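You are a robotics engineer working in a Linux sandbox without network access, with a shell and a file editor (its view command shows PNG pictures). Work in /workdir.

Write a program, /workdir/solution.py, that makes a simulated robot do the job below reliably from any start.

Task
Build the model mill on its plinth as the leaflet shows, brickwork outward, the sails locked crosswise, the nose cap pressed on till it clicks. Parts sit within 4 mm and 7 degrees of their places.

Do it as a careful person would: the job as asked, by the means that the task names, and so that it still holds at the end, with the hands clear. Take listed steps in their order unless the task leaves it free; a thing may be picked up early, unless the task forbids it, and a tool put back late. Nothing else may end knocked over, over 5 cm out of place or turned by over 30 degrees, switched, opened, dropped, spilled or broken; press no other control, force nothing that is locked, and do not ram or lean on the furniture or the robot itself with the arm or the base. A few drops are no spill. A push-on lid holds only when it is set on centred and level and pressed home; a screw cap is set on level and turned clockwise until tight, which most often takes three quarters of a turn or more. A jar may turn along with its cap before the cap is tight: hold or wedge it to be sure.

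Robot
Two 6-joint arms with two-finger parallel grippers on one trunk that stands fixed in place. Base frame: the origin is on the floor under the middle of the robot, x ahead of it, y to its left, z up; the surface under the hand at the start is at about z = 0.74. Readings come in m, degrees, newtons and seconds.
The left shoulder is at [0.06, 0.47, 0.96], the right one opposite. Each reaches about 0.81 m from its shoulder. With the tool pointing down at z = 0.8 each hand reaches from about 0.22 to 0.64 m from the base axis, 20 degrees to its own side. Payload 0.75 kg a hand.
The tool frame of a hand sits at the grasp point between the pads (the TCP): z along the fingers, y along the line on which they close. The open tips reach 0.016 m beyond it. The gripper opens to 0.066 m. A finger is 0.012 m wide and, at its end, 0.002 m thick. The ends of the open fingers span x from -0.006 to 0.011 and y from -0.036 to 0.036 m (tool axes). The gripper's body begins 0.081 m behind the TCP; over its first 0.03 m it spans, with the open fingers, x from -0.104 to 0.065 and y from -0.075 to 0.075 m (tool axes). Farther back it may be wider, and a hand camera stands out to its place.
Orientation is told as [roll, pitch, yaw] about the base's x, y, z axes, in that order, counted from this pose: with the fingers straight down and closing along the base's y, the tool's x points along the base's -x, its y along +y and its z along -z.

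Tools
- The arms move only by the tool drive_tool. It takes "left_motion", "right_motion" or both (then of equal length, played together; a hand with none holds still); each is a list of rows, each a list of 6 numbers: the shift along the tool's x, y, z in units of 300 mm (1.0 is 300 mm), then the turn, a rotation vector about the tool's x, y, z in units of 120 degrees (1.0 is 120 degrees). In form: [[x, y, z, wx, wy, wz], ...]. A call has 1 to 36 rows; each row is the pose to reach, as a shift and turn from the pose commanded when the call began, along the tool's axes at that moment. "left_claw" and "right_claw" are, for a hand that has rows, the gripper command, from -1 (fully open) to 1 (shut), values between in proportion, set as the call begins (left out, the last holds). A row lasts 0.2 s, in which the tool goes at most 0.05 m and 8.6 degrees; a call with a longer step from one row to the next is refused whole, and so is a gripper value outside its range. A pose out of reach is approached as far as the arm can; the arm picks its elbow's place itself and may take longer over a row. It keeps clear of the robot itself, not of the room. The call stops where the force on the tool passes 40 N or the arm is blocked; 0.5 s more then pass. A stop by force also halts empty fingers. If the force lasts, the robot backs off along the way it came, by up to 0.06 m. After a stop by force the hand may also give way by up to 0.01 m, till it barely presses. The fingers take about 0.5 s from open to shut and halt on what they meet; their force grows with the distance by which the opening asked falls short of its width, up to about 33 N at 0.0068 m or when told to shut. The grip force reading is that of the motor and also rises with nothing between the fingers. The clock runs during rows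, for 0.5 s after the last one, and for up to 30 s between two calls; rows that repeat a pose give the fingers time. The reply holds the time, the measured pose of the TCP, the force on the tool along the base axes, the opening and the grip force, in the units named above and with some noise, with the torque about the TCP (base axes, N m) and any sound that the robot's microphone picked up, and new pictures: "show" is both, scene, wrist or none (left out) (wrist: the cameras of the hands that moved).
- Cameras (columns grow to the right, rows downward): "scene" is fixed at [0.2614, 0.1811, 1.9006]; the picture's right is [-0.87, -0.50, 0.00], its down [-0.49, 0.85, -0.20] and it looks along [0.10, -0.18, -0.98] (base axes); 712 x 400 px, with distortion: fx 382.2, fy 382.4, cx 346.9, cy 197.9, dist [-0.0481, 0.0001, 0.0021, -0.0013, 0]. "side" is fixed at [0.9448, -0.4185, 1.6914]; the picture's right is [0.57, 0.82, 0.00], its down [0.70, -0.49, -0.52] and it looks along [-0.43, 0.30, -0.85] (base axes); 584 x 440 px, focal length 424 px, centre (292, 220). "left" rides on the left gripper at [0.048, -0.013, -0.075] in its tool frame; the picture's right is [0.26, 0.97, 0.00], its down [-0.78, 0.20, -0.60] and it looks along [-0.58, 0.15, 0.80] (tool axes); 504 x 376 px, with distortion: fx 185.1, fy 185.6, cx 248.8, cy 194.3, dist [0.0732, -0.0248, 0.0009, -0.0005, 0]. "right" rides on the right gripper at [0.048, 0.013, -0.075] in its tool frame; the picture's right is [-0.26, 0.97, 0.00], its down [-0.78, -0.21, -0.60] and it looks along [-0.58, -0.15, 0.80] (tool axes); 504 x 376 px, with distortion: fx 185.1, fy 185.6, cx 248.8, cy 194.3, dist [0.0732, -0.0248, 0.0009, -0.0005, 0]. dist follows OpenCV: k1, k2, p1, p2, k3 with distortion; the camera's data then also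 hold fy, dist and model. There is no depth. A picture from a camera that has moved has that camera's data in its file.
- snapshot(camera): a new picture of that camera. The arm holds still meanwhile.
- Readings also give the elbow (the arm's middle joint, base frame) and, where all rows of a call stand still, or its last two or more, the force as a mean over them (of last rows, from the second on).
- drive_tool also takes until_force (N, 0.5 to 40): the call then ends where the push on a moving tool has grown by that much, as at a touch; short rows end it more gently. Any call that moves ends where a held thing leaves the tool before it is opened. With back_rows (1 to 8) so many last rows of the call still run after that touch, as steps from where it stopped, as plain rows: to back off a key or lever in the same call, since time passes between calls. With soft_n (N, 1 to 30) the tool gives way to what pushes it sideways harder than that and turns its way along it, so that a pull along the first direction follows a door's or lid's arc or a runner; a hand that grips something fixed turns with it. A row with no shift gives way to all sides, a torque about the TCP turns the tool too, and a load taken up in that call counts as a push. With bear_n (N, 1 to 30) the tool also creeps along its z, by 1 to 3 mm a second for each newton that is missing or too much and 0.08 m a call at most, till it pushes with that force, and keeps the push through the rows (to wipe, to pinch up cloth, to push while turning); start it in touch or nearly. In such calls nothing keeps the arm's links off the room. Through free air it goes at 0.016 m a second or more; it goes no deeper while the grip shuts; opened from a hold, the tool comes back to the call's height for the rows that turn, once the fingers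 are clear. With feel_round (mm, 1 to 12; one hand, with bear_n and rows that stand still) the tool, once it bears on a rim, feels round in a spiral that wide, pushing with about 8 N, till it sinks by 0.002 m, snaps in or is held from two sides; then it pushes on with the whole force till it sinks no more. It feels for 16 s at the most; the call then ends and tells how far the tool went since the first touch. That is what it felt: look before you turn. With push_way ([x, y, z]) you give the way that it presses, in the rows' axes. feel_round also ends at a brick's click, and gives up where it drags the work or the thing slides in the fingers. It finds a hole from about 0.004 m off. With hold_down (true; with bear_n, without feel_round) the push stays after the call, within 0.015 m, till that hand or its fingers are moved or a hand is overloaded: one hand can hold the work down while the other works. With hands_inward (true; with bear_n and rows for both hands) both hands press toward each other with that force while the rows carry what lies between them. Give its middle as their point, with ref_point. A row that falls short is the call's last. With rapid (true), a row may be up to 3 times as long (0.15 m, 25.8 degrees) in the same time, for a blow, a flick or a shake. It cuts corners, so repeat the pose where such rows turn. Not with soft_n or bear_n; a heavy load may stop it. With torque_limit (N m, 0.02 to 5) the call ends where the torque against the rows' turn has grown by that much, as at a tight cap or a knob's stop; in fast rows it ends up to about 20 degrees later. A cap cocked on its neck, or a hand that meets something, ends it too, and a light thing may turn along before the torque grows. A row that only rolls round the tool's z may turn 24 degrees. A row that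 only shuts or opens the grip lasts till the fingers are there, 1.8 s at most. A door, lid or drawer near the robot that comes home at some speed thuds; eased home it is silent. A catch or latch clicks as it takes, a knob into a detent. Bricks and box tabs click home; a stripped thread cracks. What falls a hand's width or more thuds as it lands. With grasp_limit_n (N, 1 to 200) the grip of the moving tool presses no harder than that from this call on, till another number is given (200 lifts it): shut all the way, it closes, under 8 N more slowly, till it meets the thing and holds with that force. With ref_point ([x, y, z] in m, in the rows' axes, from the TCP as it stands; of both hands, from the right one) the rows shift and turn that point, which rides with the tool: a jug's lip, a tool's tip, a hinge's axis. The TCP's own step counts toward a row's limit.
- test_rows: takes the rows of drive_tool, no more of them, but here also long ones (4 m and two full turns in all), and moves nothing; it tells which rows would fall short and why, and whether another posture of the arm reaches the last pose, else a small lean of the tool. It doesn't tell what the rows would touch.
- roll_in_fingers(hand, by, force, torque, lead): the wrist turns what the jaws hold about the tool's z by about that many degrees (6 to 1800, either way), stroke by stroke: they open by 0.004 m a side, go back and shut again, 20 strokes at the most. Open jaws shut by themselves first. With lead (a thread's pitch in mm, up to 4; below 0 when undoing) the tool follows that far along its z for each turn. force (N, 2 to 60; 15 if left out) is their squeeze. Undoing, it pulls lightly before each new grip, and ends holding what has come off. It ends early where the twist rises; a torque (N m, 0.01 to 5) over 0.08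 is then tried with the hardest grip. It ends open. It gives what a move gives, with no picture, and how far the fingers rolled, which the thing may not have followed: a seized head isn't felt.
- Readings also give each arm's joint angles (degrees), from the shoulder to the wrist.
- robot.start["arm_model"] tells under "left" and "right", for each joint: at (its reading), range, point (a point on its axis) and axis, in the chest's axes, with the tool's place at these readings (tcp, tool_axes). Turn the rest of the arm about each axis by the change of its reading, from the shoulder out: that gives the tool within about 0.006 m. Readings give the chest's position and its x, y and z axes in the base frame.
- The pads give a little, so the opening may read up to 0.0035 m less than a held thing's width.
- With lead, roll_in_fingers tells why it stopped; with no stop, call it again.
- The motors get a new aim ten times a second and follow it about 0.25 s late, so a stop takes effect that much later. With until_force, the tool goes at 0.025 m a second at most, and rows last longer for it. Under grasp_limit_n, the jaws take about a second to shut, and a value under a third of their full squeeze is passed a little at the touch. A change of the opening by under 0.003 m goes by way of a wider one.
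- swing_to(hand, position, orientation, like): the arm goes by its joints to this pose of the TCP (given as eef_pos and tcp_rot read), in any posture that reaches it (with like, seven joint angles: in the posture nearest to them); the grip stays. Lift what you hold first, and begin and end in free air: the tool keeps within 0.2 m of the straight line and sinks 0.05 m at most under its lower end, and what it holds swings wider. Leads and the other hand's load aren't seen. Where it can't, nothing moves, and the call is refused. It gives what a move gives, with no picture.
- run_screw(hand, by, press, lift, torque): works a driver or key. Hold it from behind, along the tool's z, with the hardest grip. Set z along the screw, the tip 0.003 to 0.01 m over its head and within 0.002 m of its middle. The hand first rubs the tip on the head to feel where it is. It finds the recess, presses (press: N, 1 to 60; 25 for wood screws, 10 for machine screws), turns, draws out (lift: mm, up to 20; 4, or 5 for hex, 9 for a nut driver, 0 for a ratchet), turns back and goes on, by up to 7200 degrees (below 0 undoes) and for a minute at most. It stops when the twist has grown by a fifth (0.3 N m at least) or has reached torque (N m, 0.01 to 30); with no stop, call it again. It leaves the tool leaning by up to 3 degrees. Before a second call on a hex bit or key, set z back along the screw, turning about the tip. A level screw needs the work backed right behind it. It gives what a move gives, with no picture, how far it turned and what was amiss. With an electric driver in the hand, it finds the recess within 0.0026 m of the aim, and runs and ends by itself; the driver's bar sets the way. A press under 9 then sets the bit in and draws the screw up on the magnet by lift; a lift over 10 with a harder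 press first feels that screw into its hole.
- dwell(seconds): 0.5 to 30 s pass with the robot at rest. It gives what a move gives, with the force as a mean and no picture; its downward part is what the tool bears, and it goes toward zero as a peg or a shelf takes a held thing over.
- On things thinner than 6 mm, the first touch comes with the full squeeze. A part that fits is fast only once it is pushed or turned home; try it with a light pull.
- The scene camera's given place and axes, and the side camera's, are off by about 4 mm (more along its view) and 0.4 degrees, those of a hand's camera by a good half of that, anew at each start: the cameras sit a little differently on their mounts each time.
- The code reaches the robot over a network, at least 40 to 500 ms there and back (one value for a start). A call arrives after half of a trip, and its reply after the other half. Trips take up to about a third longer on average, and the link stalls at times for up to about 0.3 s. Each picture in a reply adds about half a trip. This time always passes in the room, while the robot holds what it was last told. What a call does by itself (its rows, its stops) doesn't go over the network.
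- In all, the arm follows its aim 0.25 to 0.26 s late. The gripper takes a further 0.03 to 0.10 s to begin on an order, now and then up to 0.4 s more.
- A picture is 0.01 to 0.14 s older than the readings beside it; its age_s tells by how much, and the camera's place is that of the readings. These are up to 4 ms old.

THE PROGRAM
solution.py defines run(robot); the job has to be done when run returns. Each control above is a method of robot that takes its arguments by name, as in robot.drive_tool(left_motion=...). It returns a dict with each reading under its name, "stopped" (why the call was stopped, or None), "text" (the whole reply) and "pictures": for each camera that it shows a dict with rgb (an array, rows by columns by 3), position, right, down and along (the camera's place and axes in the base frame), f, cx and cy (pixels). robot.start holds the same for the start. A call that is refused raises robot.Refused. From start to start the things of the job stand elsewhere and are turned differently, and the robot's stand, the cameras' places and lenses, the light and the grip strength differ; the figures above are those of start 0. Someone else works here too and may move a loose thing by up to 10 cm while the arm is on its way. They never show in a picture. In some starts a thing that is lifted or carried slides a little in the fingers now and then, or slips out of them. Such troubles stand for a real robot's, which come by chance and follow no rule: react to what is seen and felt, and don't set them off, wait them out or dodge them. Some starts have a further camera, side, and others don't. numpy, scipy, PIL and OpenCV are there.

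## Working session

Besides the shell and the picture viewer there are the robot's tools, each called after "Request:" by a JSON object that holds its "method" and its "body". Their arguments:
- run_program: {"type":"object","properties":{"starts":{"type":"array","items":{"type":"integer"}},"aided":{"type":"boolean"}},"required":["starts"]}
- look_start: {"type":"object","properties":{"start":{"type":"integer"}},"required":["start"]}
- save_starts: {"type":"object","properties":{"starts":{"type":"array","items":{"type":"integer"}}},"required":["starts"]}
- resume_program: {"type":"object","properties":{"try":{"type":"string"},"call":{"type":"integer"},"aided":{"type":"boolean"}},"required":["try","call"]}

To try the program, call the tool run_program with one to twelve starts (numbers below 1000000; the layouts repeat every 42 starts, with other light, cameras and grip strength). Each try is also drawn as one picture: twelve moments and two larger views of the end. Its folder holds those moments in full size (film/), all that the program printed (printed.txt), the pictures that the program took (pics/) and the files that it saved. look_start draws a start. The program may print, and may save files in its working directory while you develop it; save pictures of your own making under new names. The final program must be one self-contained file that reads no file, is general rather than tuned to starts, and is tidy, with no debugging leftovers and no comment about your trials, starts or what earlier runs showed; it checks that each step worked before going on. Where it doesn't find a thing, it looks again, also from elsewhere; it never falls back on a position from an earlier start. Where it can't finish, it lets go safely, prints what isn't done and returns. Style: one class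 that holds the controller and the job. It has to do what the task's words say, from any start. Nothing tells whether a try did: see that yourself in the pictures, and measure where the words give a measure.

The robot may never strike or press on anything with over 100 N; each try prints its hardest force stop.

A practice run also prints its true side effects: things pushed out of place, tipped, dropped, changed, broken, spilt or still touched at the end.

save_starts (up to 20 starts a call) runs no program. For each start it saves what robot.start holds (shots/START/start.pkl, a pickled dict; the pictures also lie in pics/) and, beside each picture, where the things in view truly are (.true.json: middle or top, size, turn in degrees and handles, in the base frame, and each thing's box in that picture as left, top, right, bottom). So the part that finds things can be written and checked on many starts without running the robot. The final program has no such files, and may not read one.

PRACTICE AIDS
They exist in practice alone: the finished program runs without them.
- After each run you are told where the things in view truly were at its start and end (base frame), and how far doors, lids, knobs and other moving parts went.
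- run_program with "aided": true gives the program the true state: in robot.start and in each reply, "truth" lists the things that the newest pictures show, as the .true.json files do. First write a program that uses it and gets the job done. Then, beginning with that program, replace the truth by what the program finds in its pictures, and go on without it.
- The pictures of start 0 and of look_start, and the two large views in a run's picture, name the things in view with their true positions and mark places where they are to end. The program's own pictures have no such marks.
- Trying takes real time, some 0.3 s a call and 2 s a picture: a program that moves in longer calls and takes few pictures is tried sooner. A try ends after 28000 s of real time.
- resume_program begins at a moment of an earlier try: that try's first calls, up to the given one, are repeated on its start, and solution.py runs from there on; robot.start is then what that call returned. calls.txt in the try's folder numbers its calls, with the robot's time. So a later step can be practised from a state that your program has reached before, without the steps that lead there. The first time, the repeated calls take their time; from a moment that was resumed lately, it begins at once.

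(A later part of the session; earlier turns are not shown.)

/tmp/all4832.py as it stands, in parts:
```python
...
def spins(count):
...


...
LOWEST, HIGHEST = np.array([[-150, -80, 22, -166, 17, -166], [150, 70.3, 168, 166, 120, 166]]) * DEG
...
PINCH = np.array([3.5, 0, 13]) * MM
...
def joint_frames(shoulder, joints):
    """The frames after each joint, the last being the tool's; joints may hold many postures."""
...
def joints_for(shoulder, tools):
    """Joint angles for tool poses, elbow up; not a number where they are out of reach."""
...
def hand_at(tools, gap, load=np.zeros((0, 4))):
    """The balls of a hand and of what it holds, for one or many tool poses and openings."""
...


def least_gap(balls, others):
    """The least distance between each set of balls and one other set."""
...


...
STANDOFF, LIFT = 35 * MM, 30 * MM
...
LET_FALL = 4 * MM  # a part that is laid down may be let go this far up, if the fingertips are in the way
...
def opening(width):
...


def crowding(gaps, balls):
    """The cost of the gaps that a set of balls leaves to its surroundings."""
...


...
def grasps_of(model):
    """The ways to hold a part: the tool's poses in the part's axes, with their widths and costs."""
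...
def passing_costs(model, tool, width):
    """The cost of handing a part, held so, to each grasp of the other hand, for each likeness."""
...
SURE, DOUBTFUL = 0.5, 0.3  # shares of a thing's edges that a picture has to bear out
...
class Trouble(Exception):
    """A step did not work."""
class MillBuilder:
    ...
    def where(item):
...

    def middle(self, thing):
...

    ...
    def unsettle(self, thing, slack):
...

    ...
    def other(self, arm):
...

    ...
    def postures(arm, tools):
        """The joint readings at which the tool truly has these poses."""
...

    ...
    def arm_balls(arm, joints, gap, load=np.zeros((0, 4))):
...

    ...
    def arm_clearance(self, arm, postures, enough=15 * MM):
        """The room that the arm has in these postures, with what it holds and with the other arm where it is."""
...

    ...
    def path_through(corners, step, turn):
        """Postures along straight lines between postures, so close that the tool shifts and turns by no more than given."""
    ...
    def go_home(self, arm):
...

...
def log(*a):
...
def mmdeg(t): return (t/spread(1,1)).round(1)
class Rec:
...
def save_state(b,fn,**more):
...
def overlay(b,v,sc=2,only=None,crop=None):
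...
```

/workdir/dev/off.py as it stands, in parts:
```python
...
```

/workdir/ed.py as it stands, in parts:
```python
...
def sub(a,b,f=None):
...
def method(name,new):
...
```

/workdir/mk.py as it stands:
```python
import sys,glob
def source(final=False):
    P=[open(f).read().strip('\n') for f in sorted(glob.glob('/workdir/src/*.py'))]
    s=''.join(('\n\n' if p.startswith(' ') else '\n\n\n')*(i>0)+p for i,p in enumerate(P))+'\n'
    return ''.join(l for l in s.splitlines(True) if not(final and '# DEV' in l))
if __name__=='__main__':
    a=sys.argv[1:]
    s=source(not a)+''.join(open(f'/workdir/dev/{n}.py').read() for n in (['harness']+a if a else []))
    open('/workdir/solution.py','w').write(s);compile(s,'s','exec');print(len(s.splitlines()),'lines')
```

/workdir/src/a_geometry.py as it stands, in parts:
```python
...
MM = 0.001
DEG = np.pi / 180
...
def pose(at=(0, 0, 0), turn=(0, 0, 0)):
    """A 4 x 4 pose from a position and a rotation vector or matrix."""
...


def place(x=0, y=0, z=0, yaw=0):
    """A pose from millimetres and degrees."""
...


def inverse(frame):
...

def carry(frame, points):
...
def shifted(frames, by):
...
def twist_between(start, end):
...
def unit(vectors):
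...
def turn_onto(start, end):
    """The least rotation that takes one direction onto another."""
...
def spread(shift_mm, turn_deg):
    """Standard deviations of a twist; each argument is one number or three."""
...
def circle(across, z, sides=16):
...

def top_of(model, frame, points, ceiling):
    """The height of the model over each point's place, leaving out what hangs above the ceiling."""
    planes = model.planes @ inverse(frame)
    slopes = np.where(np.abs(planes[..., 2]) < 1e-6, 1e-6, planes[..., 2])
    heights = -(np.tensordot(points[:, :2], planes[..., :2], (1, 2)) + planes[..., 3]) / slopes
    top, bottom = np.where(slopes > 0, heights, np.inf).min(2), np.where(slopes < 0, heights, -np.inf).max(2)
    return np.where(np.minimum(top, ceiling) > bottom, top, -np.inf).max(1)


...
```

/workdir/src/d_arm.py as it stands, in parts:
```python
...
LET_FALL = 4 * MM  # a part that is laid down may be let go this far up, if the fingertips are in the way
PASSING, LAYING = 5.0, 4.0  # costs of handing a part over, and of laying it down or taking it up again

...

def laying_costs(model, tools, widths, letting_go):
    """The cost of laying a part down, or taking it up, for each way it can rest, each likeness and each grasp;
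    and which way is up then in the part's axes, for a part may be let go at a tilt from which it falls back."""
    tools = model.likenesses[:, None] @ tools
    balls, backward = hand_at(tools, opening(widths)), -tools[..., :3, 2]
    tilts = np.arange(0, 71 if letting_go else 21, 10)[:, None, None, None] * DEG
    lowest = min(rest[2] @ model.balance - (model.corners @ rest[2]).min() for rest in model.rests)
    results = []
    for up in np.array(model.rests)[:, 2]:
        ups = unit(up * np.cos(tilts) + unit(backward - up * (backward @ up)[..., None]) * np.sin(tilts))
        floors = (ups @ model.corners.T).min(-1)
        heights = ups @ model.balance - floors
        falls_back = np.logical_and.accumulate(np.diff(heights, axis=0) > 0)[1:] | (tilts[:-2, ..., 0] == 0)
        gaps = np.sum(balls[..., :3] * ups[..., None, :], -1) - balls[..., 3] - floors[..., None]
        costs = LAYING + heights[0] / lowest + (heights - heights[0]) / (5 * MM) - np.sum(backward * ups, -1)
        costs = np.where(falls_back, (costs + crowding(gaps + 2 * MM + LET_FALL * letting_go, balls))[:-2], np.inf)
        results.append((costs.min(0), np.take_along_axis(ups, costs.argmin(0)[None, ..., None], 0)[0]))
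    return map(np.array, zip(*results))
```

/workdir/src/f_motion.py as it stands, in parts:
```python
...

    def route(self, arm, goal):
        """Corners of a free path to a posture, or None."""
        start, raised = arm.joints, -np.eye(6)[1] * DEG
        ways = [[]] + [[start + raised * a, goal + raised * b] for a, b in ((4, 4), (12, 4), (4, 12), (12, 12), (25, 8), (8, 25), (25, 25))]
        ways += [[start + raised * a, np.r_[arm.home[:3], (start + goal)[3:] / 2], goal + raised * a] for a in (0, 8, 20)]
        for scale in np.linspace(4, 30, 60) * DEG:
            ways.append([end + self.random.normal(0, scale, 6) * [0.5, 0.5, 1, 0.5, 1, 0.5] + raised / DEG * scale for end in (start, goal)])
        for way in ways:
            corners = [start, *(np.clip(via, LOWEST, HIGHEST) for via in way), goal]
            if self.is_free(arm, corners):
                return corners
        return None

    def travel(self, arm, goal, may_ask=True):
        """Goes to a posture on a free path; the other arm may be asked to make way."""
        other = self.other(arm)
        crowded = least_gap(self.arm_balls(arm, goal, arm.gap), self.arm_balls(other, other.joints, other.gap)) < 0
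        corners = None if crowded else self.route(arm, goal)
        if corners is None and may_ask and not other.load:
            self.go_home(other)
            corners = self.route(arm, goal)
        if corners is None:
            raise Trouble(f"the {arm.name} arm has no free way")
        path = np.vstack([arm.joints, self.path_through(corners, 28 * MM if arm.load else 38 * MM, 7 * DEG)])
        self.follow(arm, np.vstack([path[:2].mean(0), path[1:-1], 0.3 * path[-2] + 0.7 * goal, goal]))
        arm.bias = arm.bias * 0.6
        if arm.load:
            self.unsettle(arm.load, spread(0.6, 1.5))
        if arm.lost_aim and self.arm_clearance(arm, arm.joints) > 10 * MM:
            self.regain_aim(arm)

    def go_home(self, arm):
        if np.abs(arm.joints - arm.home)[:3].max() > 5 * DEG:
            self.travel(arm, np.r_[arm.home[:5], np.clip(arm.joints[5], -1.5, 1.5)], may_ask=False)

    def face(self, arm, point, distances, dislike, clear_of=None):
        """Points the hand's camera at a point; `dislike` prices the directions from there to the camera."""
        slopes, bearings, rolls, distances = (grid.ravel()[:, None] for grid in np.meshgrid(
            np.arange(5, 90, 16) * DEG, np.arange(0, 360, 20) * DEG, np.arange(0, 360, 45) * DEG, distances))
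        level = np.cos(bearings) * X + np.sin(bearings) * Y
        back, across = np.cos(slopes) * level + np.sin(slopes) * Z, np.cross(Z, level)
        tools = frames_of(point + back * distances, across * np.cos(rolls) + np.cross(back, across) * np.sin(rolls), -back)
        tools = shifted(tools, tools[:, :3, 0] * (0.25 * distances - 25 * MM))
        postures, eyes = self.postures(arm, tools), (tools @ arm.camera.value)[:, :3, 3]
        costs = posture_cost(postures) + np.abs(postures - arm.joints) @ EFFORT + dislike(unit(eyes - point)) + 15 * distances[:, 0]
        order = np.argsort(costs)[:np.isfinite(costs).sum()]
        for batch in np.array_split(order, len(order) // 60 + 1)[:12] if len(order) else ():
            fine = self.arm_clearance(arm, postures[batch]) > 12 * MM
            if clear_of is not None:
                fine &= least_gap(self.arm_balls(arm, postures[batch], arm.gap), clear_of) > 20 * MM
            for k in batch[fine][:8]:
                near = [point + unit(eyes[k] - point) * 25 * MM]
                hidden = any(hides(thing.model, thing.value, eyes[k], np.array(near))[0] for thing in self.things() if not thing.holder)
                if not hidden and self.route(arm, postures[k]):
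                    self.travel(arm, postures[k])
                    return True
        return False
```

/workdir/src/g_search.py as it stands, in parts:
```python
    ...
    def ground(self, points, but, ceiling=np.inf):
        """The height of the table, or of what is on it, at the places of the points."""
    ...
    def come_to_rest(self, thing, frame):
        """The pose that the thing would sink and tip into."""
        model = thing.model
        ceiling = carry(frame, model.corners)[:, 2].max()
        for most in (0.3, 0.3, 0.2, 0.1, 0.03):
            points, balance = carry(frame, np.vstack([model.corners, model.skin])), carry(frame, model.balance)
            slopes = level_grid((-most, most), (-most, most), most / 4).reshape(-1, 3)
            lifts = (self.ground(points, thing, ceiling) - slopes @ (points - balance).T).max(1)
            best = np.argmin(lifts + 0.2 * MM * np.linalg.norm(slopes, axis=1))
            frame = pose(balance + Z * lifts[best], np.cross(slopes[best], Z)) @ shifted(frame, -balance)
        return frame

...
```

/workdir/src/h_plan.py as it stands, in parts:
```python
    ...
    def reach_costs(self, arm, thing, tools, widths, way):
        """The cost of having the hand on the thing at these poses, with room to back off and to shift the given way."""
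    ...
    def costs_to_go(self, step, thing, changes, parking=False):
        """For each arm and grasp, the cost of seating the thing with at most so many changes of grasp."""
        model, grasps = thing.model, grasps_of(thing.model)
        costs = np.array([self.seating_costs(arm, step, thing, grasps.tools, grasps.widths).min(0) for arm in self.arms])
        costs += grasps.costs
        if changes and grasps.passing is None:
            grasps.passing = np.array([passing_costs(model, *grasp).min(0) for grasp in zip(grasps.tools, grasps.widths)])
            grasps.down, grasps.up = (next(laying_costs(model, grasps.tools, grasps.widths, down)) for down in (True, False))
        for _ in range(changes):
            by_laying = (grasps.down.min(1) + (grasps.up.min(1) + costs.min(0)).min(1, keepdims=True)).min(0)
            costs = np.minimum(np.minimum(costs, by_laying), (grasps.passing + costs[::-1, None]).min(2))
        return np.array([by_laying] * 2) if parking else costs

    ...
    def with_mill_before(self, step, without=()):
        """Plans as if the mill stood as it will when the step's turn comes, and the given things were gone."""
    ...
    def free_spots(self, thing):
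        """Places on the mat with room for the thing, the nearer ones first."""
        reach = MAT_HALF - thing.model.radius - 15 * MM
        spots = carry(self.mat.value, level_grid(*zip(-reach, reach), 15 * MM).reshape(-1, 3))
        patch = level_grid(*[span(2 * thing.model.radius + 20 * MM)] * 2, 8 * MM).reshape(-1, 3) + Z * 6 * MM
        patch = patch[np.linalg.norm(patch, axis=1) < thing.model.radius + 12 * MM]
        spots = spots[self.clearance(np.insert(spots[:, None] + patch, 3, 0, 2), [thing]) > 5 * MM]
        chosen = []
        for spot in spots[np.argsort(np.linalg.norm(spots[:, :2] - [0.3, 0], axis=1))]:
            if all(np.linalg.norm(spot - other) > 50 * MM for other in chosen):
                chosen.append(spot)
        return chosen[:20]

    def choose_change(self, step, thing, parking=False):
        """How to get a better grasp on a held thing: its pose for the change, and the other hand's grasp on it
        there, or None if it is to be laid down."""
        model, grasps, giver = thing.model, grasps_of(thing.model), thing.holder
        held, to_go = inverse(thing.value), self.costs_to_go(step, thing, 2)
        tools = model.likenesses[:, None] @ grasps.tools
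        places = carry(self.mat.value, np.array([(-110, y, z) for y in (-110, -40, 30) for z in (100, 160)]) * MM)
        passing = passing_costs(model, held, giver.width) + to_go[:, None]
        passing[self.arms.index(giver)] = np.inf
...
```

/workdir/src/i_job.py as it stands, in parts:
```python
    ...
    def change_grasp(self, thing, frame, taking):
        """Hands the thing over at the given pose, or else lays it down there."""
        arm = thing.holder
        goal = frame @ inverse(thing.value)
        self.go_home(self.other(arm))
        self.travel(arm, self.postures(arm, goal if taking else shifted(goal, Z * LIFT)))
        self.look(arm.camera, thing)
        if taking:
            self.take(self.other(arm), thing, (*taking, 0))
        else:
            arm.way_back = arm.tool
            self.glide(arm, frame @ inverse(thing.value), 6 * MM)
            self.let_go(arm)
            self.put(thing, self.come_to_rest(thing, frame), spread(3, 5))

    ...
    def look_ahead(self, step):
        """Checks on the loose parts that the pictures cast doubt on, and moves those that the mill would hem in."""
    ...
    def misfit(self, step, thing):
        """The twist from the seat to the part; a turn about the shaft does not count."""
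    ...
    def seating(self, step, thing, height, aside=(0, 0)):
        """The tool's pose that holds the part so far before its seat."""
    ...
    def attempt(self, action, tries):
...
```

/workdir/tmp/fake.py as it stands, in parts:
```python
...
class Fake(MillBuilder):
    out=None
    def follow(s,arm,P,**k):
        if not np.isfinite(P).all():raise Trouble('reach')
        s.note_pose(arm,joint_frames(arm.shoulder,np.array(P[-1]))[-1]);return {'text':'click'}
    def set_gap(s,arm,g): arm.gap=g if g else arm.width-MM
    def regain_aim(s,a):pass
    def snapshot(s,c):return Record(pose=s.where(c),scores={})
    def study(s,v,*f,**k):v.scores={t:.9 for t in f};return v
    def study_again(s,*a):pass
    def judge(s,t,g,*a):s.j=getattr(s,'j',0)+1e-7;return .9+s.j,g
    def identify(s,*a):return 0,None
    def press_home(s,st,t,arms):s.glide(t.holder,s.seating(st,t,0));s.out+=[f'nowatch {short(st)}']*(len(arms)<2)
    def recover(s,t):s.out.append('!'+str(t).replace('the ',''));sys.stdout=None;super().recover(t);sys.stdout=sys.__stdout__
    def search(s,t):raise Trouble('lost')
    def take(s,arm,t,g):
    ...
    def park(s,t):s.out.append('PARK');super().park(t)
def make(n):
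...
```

```bash
cd /workdir; sed -i 's/^    out=None/    out=None\n    def report(s,*a):pass/' tmp/fake.py; (timeout 560 python3 tmp/fake.py sv3 sv31 sv36 sv7 > tmp/o1 2>&1 & timeout 560 python3 tmp/fake.py sv0 sv2 sv10 sv12 > tmp/o2 2>&1; wait); cat tmp/o1 tmp/o2
```

```text
sv3 [0.4656 0.0328] righrail:r6w4 PASS fant:r12sk18w4 PASS 32s
sv31 [0.4771 0.008 ] !right arm has no free way !right arm has no free way 44s
sv36 [0.4711 0.0424] door:l13w28 LAY !no grasp was found for doorstep !no grasp was found for doorstep FAIL door fronrail:r6w4 PASS fant:r12sk18w4 PASS !no grasp was found for roof !no grasp was found for roof FAIL roof !left arm has no free way 32s
sv7 [0.5219 0.0033] fant:r23sk27w4 PARK LAY leftwall:l9w6 PASS righwall:l6sk-9w6 doorwall:l4sk-18w6 door:l10w32 LAY !no grasp was found for doorstep !no grasp was found for doorstep FAIL door !no grasp was found for fantail !no grasp was found for fantail FAIL fant darksail:r4sk-18w16 !left arm has no free way !left arm has no free way FAIL darksail 34s
sv0 [ 0.528  -0.0034] fant:r25sk27w4 PARK LAY roof:l15sk9w54 PARK LAY leftwall:l10w6 PASS doorwall:l3sk18w6 door:l12w28 LAY !no grasp was found for doorstep !no grasp was found for doorstep FAIL door backrail:r6sk9w4 !no grasp was found for fantail !no grasp was found for fantail FAIL fant !no grasp was found for roof !no grasp was found for roof FAIL roof darksail:r8sk27w16 !left arm has no free way lighsail:r6w34 !no grasp was found for nose cap !no grasp was found for nose cap FAIL nosecap 58s
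sv2 [0.5357 0.0058] fant:r23sk27w4 PARK LAY leftwall:l9w6 PASS !no grasp was found for fantail !no grasp was found for fantail FAIL fant darksail:r13sk-36w16 !left arm has no free way 37s
sv10 [ 0.5288 -0.0008] fant:r23sk27w4 PARK LAY roof:l18sk9w54 PARK LAY righwall:l9w6 PASS leftwall:l9w6 PASS doorwall:l3sk-18w6 !no grasp was found for fantail !no grasp was found for fantail FAIL fant !no grasp was found for roof !no grasp was found for roof FAIL roof !right arm has no free way 47s
sv12 [0.5221 0.0089] fant:r26sk27w4 PARK LAY backwall:l11w6 PASS doorwall:l3sk-18w6 door:l11w28 LAY !no grasp was found for doorstep !no grasp was found for doorstep FAIL door backrail:r8sk9w4 fronrail:r7w4 !no grasp was found for fantail !no grasp was found for fantail FAIL fant !no grasp was found for dark sail !no grasp was found for dark sail FAIL darksail 33s
```

```bash
cd /workdir; cat > tmp/q.py <<'E'
import sys;sys.path.insert(0,'/workdir/tmp')
from fake import *
b=make('sv7')
t=b.parts[14]
o=b.change_grasp
def cg(t,f,tk):
    print((inverse(b.mat.value)@f*[1,1,1,1e3]).round(2), carry(inverse(b.mat.value)@f,t.model.corners)[:,2].min());o(t,f,tk);print((inverse(b.mat.value)@t.value*[1,1,1,1e3]).round(2))
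b.change_grasp=cg
b.look_ahead(b.steps[0])
E
python3 tmp/q.py
```

```text
[[   0.      0.96    0.27  -12.87]
 [  -0.      0.27   -0.96 -306.75]
 [  -1.     -0.      0.     18.39]
 [   0.      0.      0.   1000.  ]] -9.886949363623054e-07
[[   0.      0.96    0.27  -13.18]
 [  -0.      0.27   -0.96 -304.08]
 [  -1.     -0.      0.   3768.54]
 [   0.      0.      0.   1000.  ]]
```

```bash
cd /workdir; python3 - <<'E'
from ed import *
sub('lifts = (self.ground(points, thing, ceiling) - slopes','lifts = (self.ground(points, thing, ceiling) - points[:, 2] - slopes')
E
cat > tmp/q.py <<'E'
import sys;sys.path.insert(0,'/workdir/tmp')
from fake import *
b=make('sv7')
for i in (0,4,5,6,10,13,14,15,16,17,19):
  st,t=b.steps[i],b.parts[i]
  with b.with_mill_before(st,b.parts):c=b.costs_to_go(st,t,3)
  g=t.model.grasps;print(st.name,len(g.widths))
  for r,d,u in zip(t.model.rests,g.down,g.up):
    print('  ',r[2],' '.join(f'w{w*1e3:.0f}: {d[:,g.widths==w].min():.0f} ({np.isfinite(d[:,g.widths==w].min(0)).mean():.1f}) {u[:,g.widths==w].min():.0f} {(u+c.min(0))[:,g.widths==w].min():.0f} |' for w in np.unique(g.widths)))
E
python3 tmp/q.py
```

```text
back window wall 340
   [-1.  0.  0.] w6: 15 (0.5) 15 17 | w49: 15 (0.4) 15 23 |
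   [1. 0. 0.] w6: 15 (0.5) 15 17 | w49: 15 (0.4) 15 22 |
   [ 0.  0. -1.] w6: 12 (0.5) 12 19 | w49: 15 (0.4) inf inf |
   [-0.  1.  0.] w6: 8 (1.0) inf inf | w49: 4 (0.7) 6 13 |
   [ 0.5992 -0.      0.8006] w6: 16 (0.4) 16 18 | w49: 16 (0.4) 16 23 |
   [-0. -1.  0.] w6: 8 (1.0) inf inf | w49: 4 (0.7) 6 13 |
   [-0.5992  0.      0.8006] w6: 16 (0.4) 16 17 | w49: 16 (0.4) 16 24 |
   [0. 0. 1.] w6: 14 (0.6) 14 16 | w49: 15 (0.2) inf inf |
doorstep 146
   [-0.  1.  0.] w16: inf (0.0) inf inf | w28: 5 (0.4) 5 15 | w32: 8 (0.0) inf inf |
   [ 0.  0. -1.] w16: inf (0.0) inf inf | w28: 4 (0.5) 4 17 | w32: 4 (0.4) 4 15 |
   [1. 0. 0.] w16: inf (0.0) inf inf | w28: inf (0.0) inf inf | w32: 5 (0.3) 5 15 |
   [ 0.5039  0.     -0.8638] w16: inf (0.0) inf inf | w28: 4 (0.6) inf inf | w32: 4 (0.4) 4 20 |
   [-1.  0.  0.] w16: inf (0.0) inf inf | w28: 6 (0.2) inf inf | w32: 4 (0.4) 4 6 |
   [ 0. -1.  0.] w16: inf (0.0) inf inf | w28: 5 (0.4) 5 15 | w32: 8 (0.0) inf inf |
   [0.     0.8384 0.545 ] w16: 5 (1.0) 5 15 | w28: 5 (0.4) 5 15 | w32: 5 (0.3) inf inf |
   [-0.7483  0.      0.6633] w16: 4 (1.0) 8 17 | w28: 5 (0.5) inf inf | w32: 4 (0.4) 4 5 |
   [ 0.7483 -0.      0.6633] w16: 5 (1.0) 5 14 | w28: 5 (0.5) inf inf | w32: 4 (0.4) 4 11 |
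   [-0.     -0.8384  0.545 ] w16: 5 (1.0) 5 15 | w28: 5 (0.4) 5 15 | w32: 5 (0.3) inf inf |
   [0. 0. 1.] w16: 4 (1.0) 4 14 | w28: 4 (0.3) 4 14 | w32: 4 (0.3) 4 6 |
deck 40
   [-0.  1.  0.] w8: 9 (1.0) 9 14 | w24: 9 (0.9) 9 10 |
   [ 0.  0. -1.] w8: 8 (1.0) inf inf | w24: 12 (0.1) inf inf |
   [0. 0. 1.] w8: 9 (1.0) inf inf | w24: 4 (1.0) 4 5 |
back railing 210
   [1. 0. 0.] w4: 30 (0.8) 30 32 | w23: 30 (0.7) 30 37 |
   [ 0.  0. -1.] w4: 10 (0.6) 10 17 | w23: 13 (0.8) inf inf |
   [-0.  1.  0.] w4: 7 (1.0) inf inf | w23: 4 (1.0) 7 15 |
   [0. 0. 1.] w4: 12 (0.7) 12 14 | w23: 13 (0.6) inf inf |
wide storey 70
   [ 0.6104  0.6104 -0.5048] w24: inf (0.0) inf inf | w54: 5 (0.3) 5 10 |
   [ 0.      0.9969 -0.0783] w24: 4 (0.9) 4 5 | w54: 4 (0.9) 4 6 |
   [-0.7049  0.7049 -0.0783] w24: 5 (1.0) 5 5 | w54: 4 (0.9) 4 10 |
   [0. 0. 1.] w24: 4 (1.0) 4 5 | w54: 4 (0.9) 4 6 |
   [ 0.7679 -0.     -0.6406] w24: inf (0.0) inf inf | w54: 5 (0.3) 5 10 |
   [ 0.  0. -1.] w24: inf (0.0) inf inf | w54: inf (0.0) inf inf |
head 186
   [-0. -1.  0.] w12: 7 (0.9) inf inf | w32: 4 (0.7) 4 14 | w40: 6 (0.9) inf inf |
   [0. 0. 1.] w12: 4 (0.8) 4 9 | w32: 7 (1.0) inf inf | w40: 4 (0.7) 4 5 |
   [ 0.  0. -1.] w12: 4 (0.8) 4 9 | w32: 7 (1.0) inf inf | w40: 4 (0.7) 4 10 |
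   [0. 1. 0.] w12: 7 (0.9) inf inf | w32: 4 (0.7) 4 14 | w40: 6 (0.9) inf inf |
   [-1.  0.  0.] w12: inf (0.0) inf inf | w32: 7 (0.6) 7 19 | w40: 7 (0.4) 7 8 |
fantail 192
   [0.9363 0.     0.3511] w4: 12 (0.7) 12 14 | w37: 14 (0.3) inf inf |
   [-0.  1.  0.] w4: 7 (1.0) inf inf | w37: 4 (1.0) 8 11 |
   [0. 0. 1.] w4: 16 (0.3) 16 18 | w37: 16 (0.3) 16 32 |
   [-1.  0.  0.] w4: 12 (0.7) 12 14 | w37: inf (0.0) inf inf |
   [ 0.7136  0.     -0.7005] w4: 14 (0.6) 14 22 | w37: 14 (0.2) inf inf |
   [ 0.  0. -1.] w4: 14 (0.3) 14 23 | w37: 14 (0.3) 14 25 |
roof 192
   [0.5996 0.     0.8003] w46: 5 (0.6) 5 6 | w54: 5 (0.5) 5 7 |
   [ 1. -0.  0.] w46: 5 (0.8) 5 6 | w54: inf (0.0) inf inf |
   [-0.     -0.5304  0.8477] w46: 5 (0.5) inf inf | w54: 5 (0.6) 5 6 |
   [0. 0. 1.] w46: 5 (0.6) 5 6 | w54: 5 (0.3) 5 6 |
   [-0.     -0.8222 -0.5692] w46: 5 (0.7) inf inf | w54: 4 (0.9) 4 6 |
   [ 0.      0.4175 -0.9087] w46: 4 (0.6) 4 11 | w54: 4 (0.8) 4 6 |
ring 48
   [-1.  0.  0.] w16: 4 (0.8) 4 9 |
   [0. 0. 1.] w16: 4 (1.0) 4 5 |
dark sail 111
   [-0.1557  0.7574  0.6341] w10: 6 (1.0) 6 8 | w16: 6 (0.8) 6 7 | w34: 6 (0.8) inf inf |
   [ 0.1788 -0.4318  0.8841] w10: 7 (0.8) inf inf | w16: 6 (0.7) 6 7 | w34: 6 (0.8) 6 9 |
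   [1. 0. 0.] w10: 17 (1.0) 17 19 | w16: 18 (0.9) 18 18 | w34: 17 (0.9) 17 20 |
   [-0.2075  0.9782 -0.    ] w10: 6 (1.0) 6 8 | w16: 9 (0.8) inf inf | w34: 9 (0.9) inf inf |
   [ 0.  0. -1.] w10: 7 (1.0) inf inf | w16: 4 (0.6) 4 10 | w34: 4 (0.7) 4 10 |
   [0. 0. 1.] w10: 8 (0.7) inf inf | w16: 6 (0.6) 6 6 | w34: 6 (0.7) 6 8 |
nose cap 48
   [-0.9239  0.3827 -0.    ] w18: 4 (0.8) 4 5 |
   [0. 0. 1.] w18: 5 (0.3) 5 6 |
   [-0.5015  0.     -0.8651] w18: 4 (0.6) 4 13 |
   [ 0.  0. -1.] w18: 4 (0.6) 4 15 |
```

```bash
cd /workdir; cat > tmp/e1.py <<'E'
import sys;sys.path.insert(0,'/workdir')
from ed import *
method('choose_change','''
    def cheapest_change(self, thing, costs, leaving, taking, way):
        """The best of the poses at which one grasp leaves the thing and one of those priced in `costs` takes it:
        cost, pose, and the new grasp."""
        giver, grasps, best = thing.holder, grasps_of(thing.model), (np.inf, None, None)
        giving = self.reach_costs(giver, thing, leaving @ inverse(thing.value), giver.width, way)
        leaving, taking, giving = leaving[giving < 6], taking[giving < 6], giving[giving < 6]
        for index in zip(*np.unravel_index(np.argsort(costs, None)[:30 * bool(len(giving))], costs.shape)):
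            if costs[index] + giving.min() + 1.5 < best[0]:
                tool, width = thing.model.likenesses[index[1]] @ grasps.tools[index[2]], grasps.widths[index[2]]
                both = costs[index] + giving + self.reach_costs(self.arms[index[0]], thing, taking @ tool, width, way)
                if both.min() < best[0]:
                    best = both.min(), leaving[both.argmin()], (tool, width, 0)
        return best

    def choose_change(self, step, thing, parking=False):
        """How to get a better grasp on a held thing: the cost, its pose for the change, and the other hand's
        grasp on it there, or None if it is to be laid down."""
        model, grasps, giver = thing.model, grasps_of(thing.model), thing.holder
        held, to_go = inverse(thing.value), self.costs_to_go(step, thing, 2)[:, None]
        passing, best = passing_costs(model, held, giver.width) + to_go, (np.inf, None, None)
        passing[self.arms.index(giver)] = np.inf
        if np.isfinite(passing.min()) and not parking:
            frames = centred_at(model, carry(self.mat.value, MEETING_PLACES), Rotation.random(400, 0).as_matrix())
            best = self.cheapest_change(thing, passing, frames, frames, 0 * Z)
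        downs, ups = laying_costs(model, held[None], giver.width, True)
        laying = [down.min() + up + grasps.costs + to_go for down, up in zip(downs, grasps.up)]
        for k in np.argsort([costs.min() for costs in laying]):
            if laying[k].min() < best[0]:
                likeness, spots, rest = downs[k].argmin(), self.free_spots(thing), model.rests[k]
                flat, tilted = (rest @ tilt @ model.likenesses[likeness, :3, :3]
                                for tilt in (np.eye(3), turn_onto(ups[k, likeness, 0], rest[2])))
                hand = (hand_at(shifted(held, -model.centre), opening(giver.width)) @ np.r_[tilted[2], -1]).min()
                low, high = (-((model.corners - model.centre) @ turn[2]).min() for turn in (flat, tilted))
                high = np.clip(MM - hand, high, high + LET_FALL + 2 * MM)
                leaving = centred_at(model, spots + Z * high, spins(24)[:, :3, :3] @ tilted)
                taking = centred_at(model, spots + Z * (low + 2 * MM), spins(24)[:, :3, :3] @ flat)
                cost, frame, _ = self.cheapest_change(thing, laying[k], leaving, taking, Z * LIFT)
                best = min(best, (cost, frame, None), key=lambda choice: choice[0])
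        return best
''')
sub('return chosen[:20]','return np.reshape(chosen[:20], (-1, 3))')
sub('self.take(self.other(arm), thing, (*taking, 0))','self.take(self.other(arm), thing, taking)')
sub('''def top_of(''','''def centred_at(model, spots, turns):
    """Poses that put the model's centre on each spot in each turn."""
    return np.reshape([pose(spot - turn @ model.centre, turn) for spot in spots for turn in turns], (-1, 4, 4))


def top_of(''')
sub('''PASSING, LAYING = ''','''MEETING_PLACES = np.array([(-110, y, z) for y in (-110, -40, 30) for z in (100, 160)]) * MM  # over the mat
PASSING, LAYING = ''')
method('laying_costs','''
def laying_costs(model, tools, widths, letting_go):
    """The cost of laying a part down, or taking it up, for each way it can rest, each likeness and each grasp;
    and which way is up then in the part's axes, for a part may be let go at a tilt from which it falls back."""
    def height(ups):
        return -(ups @ (model.corners - model.balance).T).min(-1)

    tools = model.likenesses[:, None] @ tools
    balls, backward = hand_at(shifted(tools, -model.balance), opening(widths)), -tools[..., :3, 2]
    tilts = np.arange(0, 71 if letting_go else 21, 10)[:, None, None, None] * DEG
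    lowest, results = height(np.array(model.rests)[:, 2]).min(), []
    for rest in model.rests:
        up, wobbly = rest[2], height(unit(circle(1, 1)) @ rest).min() < height(rest[2])
        ups = unit(up * np.cos(tilts) + unit(backward - up * (backward @ up)[..., None]) * np.sin(tilts))
        heights = height(ups)
        falls_back = np.logical_and.accumulate(np.diff(heights, axis=0) > 0)[1:] | (tilts[:-2, ..., 0] == 0)
        gaps = np.sum(balls[..., :3] * ups[..., None, :], -1) - balls[..., 3] + heights[..., None] + 2 * MM
        costs = LAYING + (heights - heights[0]) / (5 * MM) + 1 - np.sum(backward * ups, -1)
        costs += crowding(gaps + LET_FALL * letting_go, balls) + letting_go * (heights[0] / lowest - 1 + 7 * wobbly)
        costs = np.where(falls_back, costs[:-2], np.inf)
        results.append((costs.min(0), np.take_along_axis(ups, costs.argmin(0)[None, ..., None], 0)[0]))
    return map(np.array, zip(*results))
''')
E
python3 tmp/e1.py; python3 - <<'E'
s=open('/workdir/tmp/fake.py').read()
s=s.replace("s.out.append('!'+str(t).replace('the ',''))","s.out.append('!'+str(t).replace('the ','')+'<'+'/'.join(f.name for f in traceback.extract_tb(t.__traceback__)[3:])+'>'*('way' in str(t)) if 'way' in str(t) else '!'+str(t)[:8])")
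open('/workdir/tmp/fake.py','w').write(s)
E
cat > tmp/fk.sh <<'E'
cd /workdir; A=("$@"); H=$(( (${#A[@]}+1)/2 ))
(timeout 570 python3 tmp/fake.py ${A[@]:0:$H} > tmp/o1 2>&1 & timeout 570 python3 tmp/fake.py ${A[@]:$H} > tmp/o2 2>&1; wait); cat tmp/o1 tmp/o2
E
bash tmp/fk.sh sv3 sv31 sv36 sv7 sv0 sv2 sv10 sv12
```

```text
sv3 [0.4656 0.0328] righrail:r6w4 PASS fant:r12sk18w4 PASS 31s
sv31 [0.4771 0.008 ] !right arm has no free way<fetch/pick_up/inspect/face/travel> !right arm has no free way<fetch/pick_up/take/take/travel> 38s
sv36 [0.4711 0.0424] door:l13w28 LAY fronrail:r6w4 PASS fant:r12sk18w4 PASS !no grasp !no grasp FAIL roof !left arm has no free way<fit/make_room/go_home/travel> !left arm has no free way<fit/make_room/go_home/travel> FAIL darksail 29s
sv7 [0.5219 0.0033] fant:r23sk27w4 PARK LAY leftwall:l9w6 PASS righwall:l6sk-9w6 doorwall:l4sk-18w6 door:l9w32 LAY darksail:r4sk-18w16 !left arm has no free way<fit/make_room/go_home/travel> !left arm has no free way<fit/make_room/go_home/travel> FAIL darksail 31s
sv0 [ 0.528  -0.0034] fant:r25sk27w4 PARK LAY roof:l15sk9w54 PARK LAY leftwall:l10w6 PASS doorwall:l3sk18w6 door:l11w28 LAY backrail:r6sk9w4 darksail:r8sk27w16 !left arm has no free way<fit/make_room/go_home/travel> !left arm has no free way<fit/make_room/go_home/travel> FAIL darksail lighsail:r6w34 !left arm has no free way<fit/make_room/go_home/travel> !no grasp !no grasp FAIL nosecap 53s
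sv2 [0.5357 0.0058] fant:r23sk27w4 PARK LAY leftwall:l9w6 PASS darksail:r13sk-36w16 !left arm has no free way<fit/make_room/go_home/travel> 33s
sv10 [ 0.5288 -0.0008] fant:r23sk27w4 PARK LAY roof:l18sk9w54 PARK LAY righwall:l9w6 PASS leftwall:l9w6 PASS doorwall:l3sk-18w6 !right arm has no free way<fetch/pick_up/inspect/face/travel> !right arm has no free way<fetch/pick_up/inspect/face/travel> FAIL darksail 43s
sv12 [0.5221 0.0089] fant:r26sk27w4 PARK LAY backwall:l11w6 PASS doorwall:l3sk-18w6 door:l10w28 LAY backrail:r8sk9w4 fronrail:r7w4 !no grasp !no grasp FAIL darksail 29s
```

```bash
cd /workdir; cat > tmp/e1.py <<'E'
import sys;sys.path.insert(0,'/workdir')
from ed import *
method('is_free','''
    def detours(self, arm, paths):
        """Ways to prolong one of the paths: raising the arm, drawing the hand back, then whatever chance offers."""
        def raised(posture, degrees):
            return posture - np.eye(6)[1] * degrees * DEG

        def drawn(posture, shift):
            return joints_for(0, joint_frames(0, posture)[-1] @ pose(shift))

        yield from ((paths[0], raised(paths[0][0], degrees)) for degrees in (4, 12))
        yield paths[0], drawn(paths[0][0], -Z * 45 * MM)
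        yield paths[-1], raised(paths[-1][-1], 15)
        while True:
            path = paths[self.random.integers(len(paths))]
            yield path, np.r_[arm.home[:3], path[-1][3:]]
            yield path, drawn(path[-1], self.random.normal(-15 * Z, 30) * MM)
            yield path, raised(path[-1], 5) + self.random.normal(0, [6, 6, 12, 12, 15, 25]) * DEG
''')
method('route','''
    def route(self, arm, goal):
        """Corners of a free path to a posture, or None; near its ends it may be as close to things as they are."""
        ends = np.array([arm.joints, goal])
        places, rooms = joint_frames(0, ends)[-1][:, :3, 3], self.arm_clearance(arm, ends)

        def is_free(*corners):
            path = self.path_through(corners, 8 * MM, 4 * DEG)
            ramps = rooms + 0.15 * np.linalg.norm(joint_frames(0, path)[-1][:, None, :3, 3] - places, axis=2)
            return (self.arm_clearance(arm, path) > np.minimum(ramps.min(1), 14 * MM) - 2 * MM).all()

        if is_free(*ends):
            return list(ends)
        trees = [[[end]] for end in ends]
        growths = [self.detours(arm, tree) for tree in trees]
        for side in (0, 1) * 80:
            path, via = next(growths[side])
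            via = np.clip(via, LOWEST, HIGHEST)
            if np.isfinite(via).all() and is_free(path[-1], via):
                trees[side].append(path + [via])
                for mate in trees[1 - side][-3:]:
                    if is_free(via, mate[-1]):
                        return (path + [via] + mate[::-1])[::1 - 2 * side]
        return None
''')
method('travel','''
    def travel(self, arm, goal, may_ask=True):
        """Goes to a posture on a free path; the other arm may be asked to make way."""
        other = self.other(arm)
        if not np.isfinite(goal).all():
            raise Trouble(f"the {arm.name} arm does not reach that far")
        room = least_gap(self.arm_balls(arm, goal, arm.gap), self.arm_balls(other, other.joints, other.gap))
        corners = room > 0 and self.route(arm, goal)
        if not corners and may_ask and not other.load:
            self.go_home(other)
            corners = self.route(arm, goal)
        if not corners:
            raise Trouble(f"the {arm.name} arm has no free way")
        self.take_route(arm, corners)

    def take_route(self, arm, corners):
        path = np.vstack([arm.joints, self.path_through(corners, 28 * MM if arm.load else 38 * MM, 7 * DEG)])
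        self.follow(arm, np.vstack([path[:2].mean(0), path[1:-1], 0.3 * path[-2] + 0.7 * path[-1], path[-1]]))
        arm.bias = arm.bias * 0.6
        if arm.load:
            self.unsettle(arm.load, spread(0.6, 1.5))
        if arm.lost_aim and self.arm_clearance(arm, arm.joints) > 10 * MM:
            self.regain_aim(arm)
''')
sub('''                if not hidden and self.route(arm, postures[k]):
                    self.travel(arm, postures[k])
''','''                corners = not hidden and self.route(arm, postures[k])
                if corners:
                    self.take_route(arm, corners)
''')
E
python3 tmp/e1.py; bash tmp/fk.sh sv3 sv31 sv36 sv7 sv0 sv2 sv10 sv12
```

```text
sv3 [0.4656 0.0328] righrail:r6w4 PASS fant:r12sk18w4 PASS 23s
sv31 [0.4771 0.008 ]  23s
sv36 [0.4711 0.0424] door:l13w28 LAY fronrail:r6w4 PASS fant:r12sk18w4 PASS !no grasp !no grasp FAIL roof 30s
sv7 [0.5219 0.0033] fant:r23sk27w4 PARK LAY leftwall:l9w6 PASS righwall:l6sk-9w6 doorwall:l4sk-18w6 door:l9w32 LAY darksail:r4sk-18w16 27s
sv0 [ 0.528  -0.0034] fant:r25sk27w4 PARK LAY roof:l15sk9w54 PARK LAY leftwall:l10w6 PASS doorwall:l3sk18w6 door:l11w28 LAY backrail:r6sk9w4 darksail:r8sk27w16 !left arm has no free way<fit/make_room/go_home/travel> lighsail:r6w34 !no grasp !no grasp FAIL nosecap 57s
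sv2 [0.5357 0.0058] fant:r23sk27w4 PARK LAY leftwall:l9w6 PASS darksail:r13sk-36w16 !left arm has no free way<fit/make_room/go_home/travel> 29s
sv10 [ 0.5288 -0.0008] fant:r23sk27w4 PARK LAY roof:l18sk9w54 PARK LAY righwall:l9w6 PASS leftwall:l9w6 PASS doorwall:l3sk-18w6 29s
sv12 [0.5221 0.0089] fant:r26sk27w4 PARK LAY backwall:l11w6 PASS doorwall:l3sk-18w6 door:l10w28 LAY backrail:r8sk9w4 fronrail:r7w4 !no grasp !no grasp FAIL darksail 27s
```

```bash
cd /workdir; cat > dev/devcls.py <<'E'
def short(t): return ''.join(w[:4] for w in t.name.replace('window ','').split())
def vec(v): return '['+' '.join(f'{x:.1f}' for x in v)+']'
class Dev(MillBuilder):
    def say(s,*a): log(f'[{s.robot.n} t{s.robot.t:.0f} c{time.process_time():.0f}]',*a)
    def study(s,v,*f,**k):
        v=super().study(v,*f,**k);s.say('  look',v.camera.name[0],' '.join(f'{short(t)}:{x:.2f}'.replace('0.','.') for t,x in v.scores.items() if t in f or x<SURE or t is s.mat))
        if not os.environ.get('OFFLINE') and (f or not hasattr(v,'saved')):
            v.saved=1;os.makedirs('ov',exist_ok=True);cv2.imwrite(f'ov/{v.n:04d}.jpg',overlay(s,v,2,set(v.scores)|set(f)))
        return v
    def snapshot(s,c):
        v=super().snapshot(c);v.n=s.robot.n;return v
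    def note(s,r): s.last=r;super().note(r)
    def report(s,w,step,t):
        a=t.holder;s.say(' ',w,vec(mmdeg(s.misfit(step,t))),*(['F',vec(s.last[a.name+'_wrist_force']),f'gap {a.gap*1e3:.1f}'] if a else []),*(['base',vec(mmdeg(twist_between(s.base0,s.built[step.base].value)))] if w[0]=='s' or w=='left' else []))
    def fit(s,step,t):
        s.base0=s.built[step.base].value;save_state(s,f'state{s.robot.n:04d}.pkl');s.say(' fit',step.name,t.holder.name,vec(s.postures(t.holder,s.seating(step,t,0))/DEG));super().fit(step,t);s.say('DONE',step.name)
    def inspect(s,t):
        try:super().inspect(t)
        finally:
            if hasattr(s,'inspected'):s.say(' inspect',t.name,f'{s.inspected[0]:.2f}',vec(mmdeg(twist_between(s.inspected[2],t.value))),'at',s.spot(t));del s.inspected
    def spot(s,t): return vec(carry(inverse(s.mat.value),s.middle(t))*1e3)+' up '+vec(s.where(t)[2,:3])
    def take(s,arm,t,g):
        s.say(' take',arm.name,t.name,f'cost {s.plan_cost[0]:.1f} w {g[1]*1e3:.0f} slant {g[2]/DEG:.0f} at',vec(carry(g[0],PINCH)*1e3),'dir',vec(g[0][:3,2]))
        try:super().take(arm,t,g)
        finally:s.say(' took gap',f'{getattr(s,"gripped",0)*1e3:.1f} {arm.gap*1e3:.1f}',vec(mmdeg(twist_between(g[0]@pose(PINCH),inverse(t.value)@pose(PINCH)))) if t.holder is arm else '')
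    def add(s,step):
        s.say('STEP',step.name);save_state(s,f'state{s.robot.n:04d}.pkl');return super().add(step)
    def change_grasp(s,t,f,tk): s.say(' change','pass' if tk else 'lay',vec(carry(inverse(s.mat.value),f[:3,3])*1e3),'up',vec(f[2,:3]));super().change_grasp(t,f,tk)
    def recover(s,t): s.say('TROUBLE',t,'/'.join(f.name for f in traceback.extract_tb(t.__traceback__)[3:]));super().recover(t)
    def search(s,t):
        s.say(' search',t.name);save_state(s,f'state{s.robot.n:04d}.pkl');super().search(t);s.say(' found',f'{t.score:.2f}',s.spot(t))
    def survey(s):
        super().survey();s.say('SURVEY',' '.join(f'{short(t)}:{t.score:.2f}'+'?'*(not t.known) for t in s.parts if t.score<.7))
def guarded(b,f):
    try:f()
    except Exception:log(traceback.format_exc());print('EXC',traceback.format_exc()[-300:])
    b.say('END',len(b.built)-1,list(b.built)[-1],resource.getrusage(0).ru_maxrss//1024)
E
cat > dev/exp_half.py <<'E'
def run(robot):
    b=Dev(Rec(robot));n=int(os.getcwd().split('start')[-1]);t0=time.time()
    if n in (1,5,8,4,6):
        b.steps[5].seat=place(z=54.8);S=[b.steps[5]]+b.steps[10:]
    else:S=b.steps[:10]
    def go():
        b.survey()
        for st in S:
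            if b.robot.t>1900 or st.base not in b.built:break
            if not b.attempt(lambda:b.add(st),3):
                for a in b.arms:
                    if a.load:b.park(a.load)
    guarded(b,go)
E
python3 mk.py devcls exp_half; /usr/bin/time -v python3 tmp/fake.py sv7 2>&1 | grep -E "Maximum res|sv7 "
```

```text
2142 lines
```

```bash
cd /workdir; tail -15 solution.py; cat > tmp/q.py <<'E'
import sys,runpy,resource;sys.argv=['x','sv7'];runpy.run_path('/workdir/tmp/fake.py',run_name='__main__');print(resource.getrusage(0).ru_maxrss//1024)
E
python3 tmp/q.py; free -m | head -2
```

```text
    except Exception:log(traceback.format_exc());print('EXC',traceback.format_exc()[-300:])
    b.say('END',len(b.built)-1,list(b.built)[-1],resource.getrusage(0).ru_maxrss//1024)
def run(robot):
    b=Dev(Rec(robot));n=int(os.getcwd().split('start')[-1]);t0=time.time()
    if n in (1,5,8,4,6):
        b.steps[5].seat=place(z=54.8);S=[b.steps[5]]+b.steps[10:]
    else:S=b.steps[:10]
    def go():
        b.survey()
        for st in S:
            if b.robot.t>1900 or st.base not in b.built:break
            if not b.attempt(lambda:b.add(st),3):
                for a in b.arms:
                    if a.load:b.park(a.load)
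    guarded(b,go)
sv7 [0.5219 0.0033] fant:r23sk27w4 PARK LAY leftwall:l9w6 PASS righwall:l6sk-9w6 doorwall:l4sk-18w6 door:l9w32 LAY darksail:r4sk-18w16 31s
156
               total        used        free      shared  buff/cache   available
Mem:            3984         351        3592          13         263        3633
```

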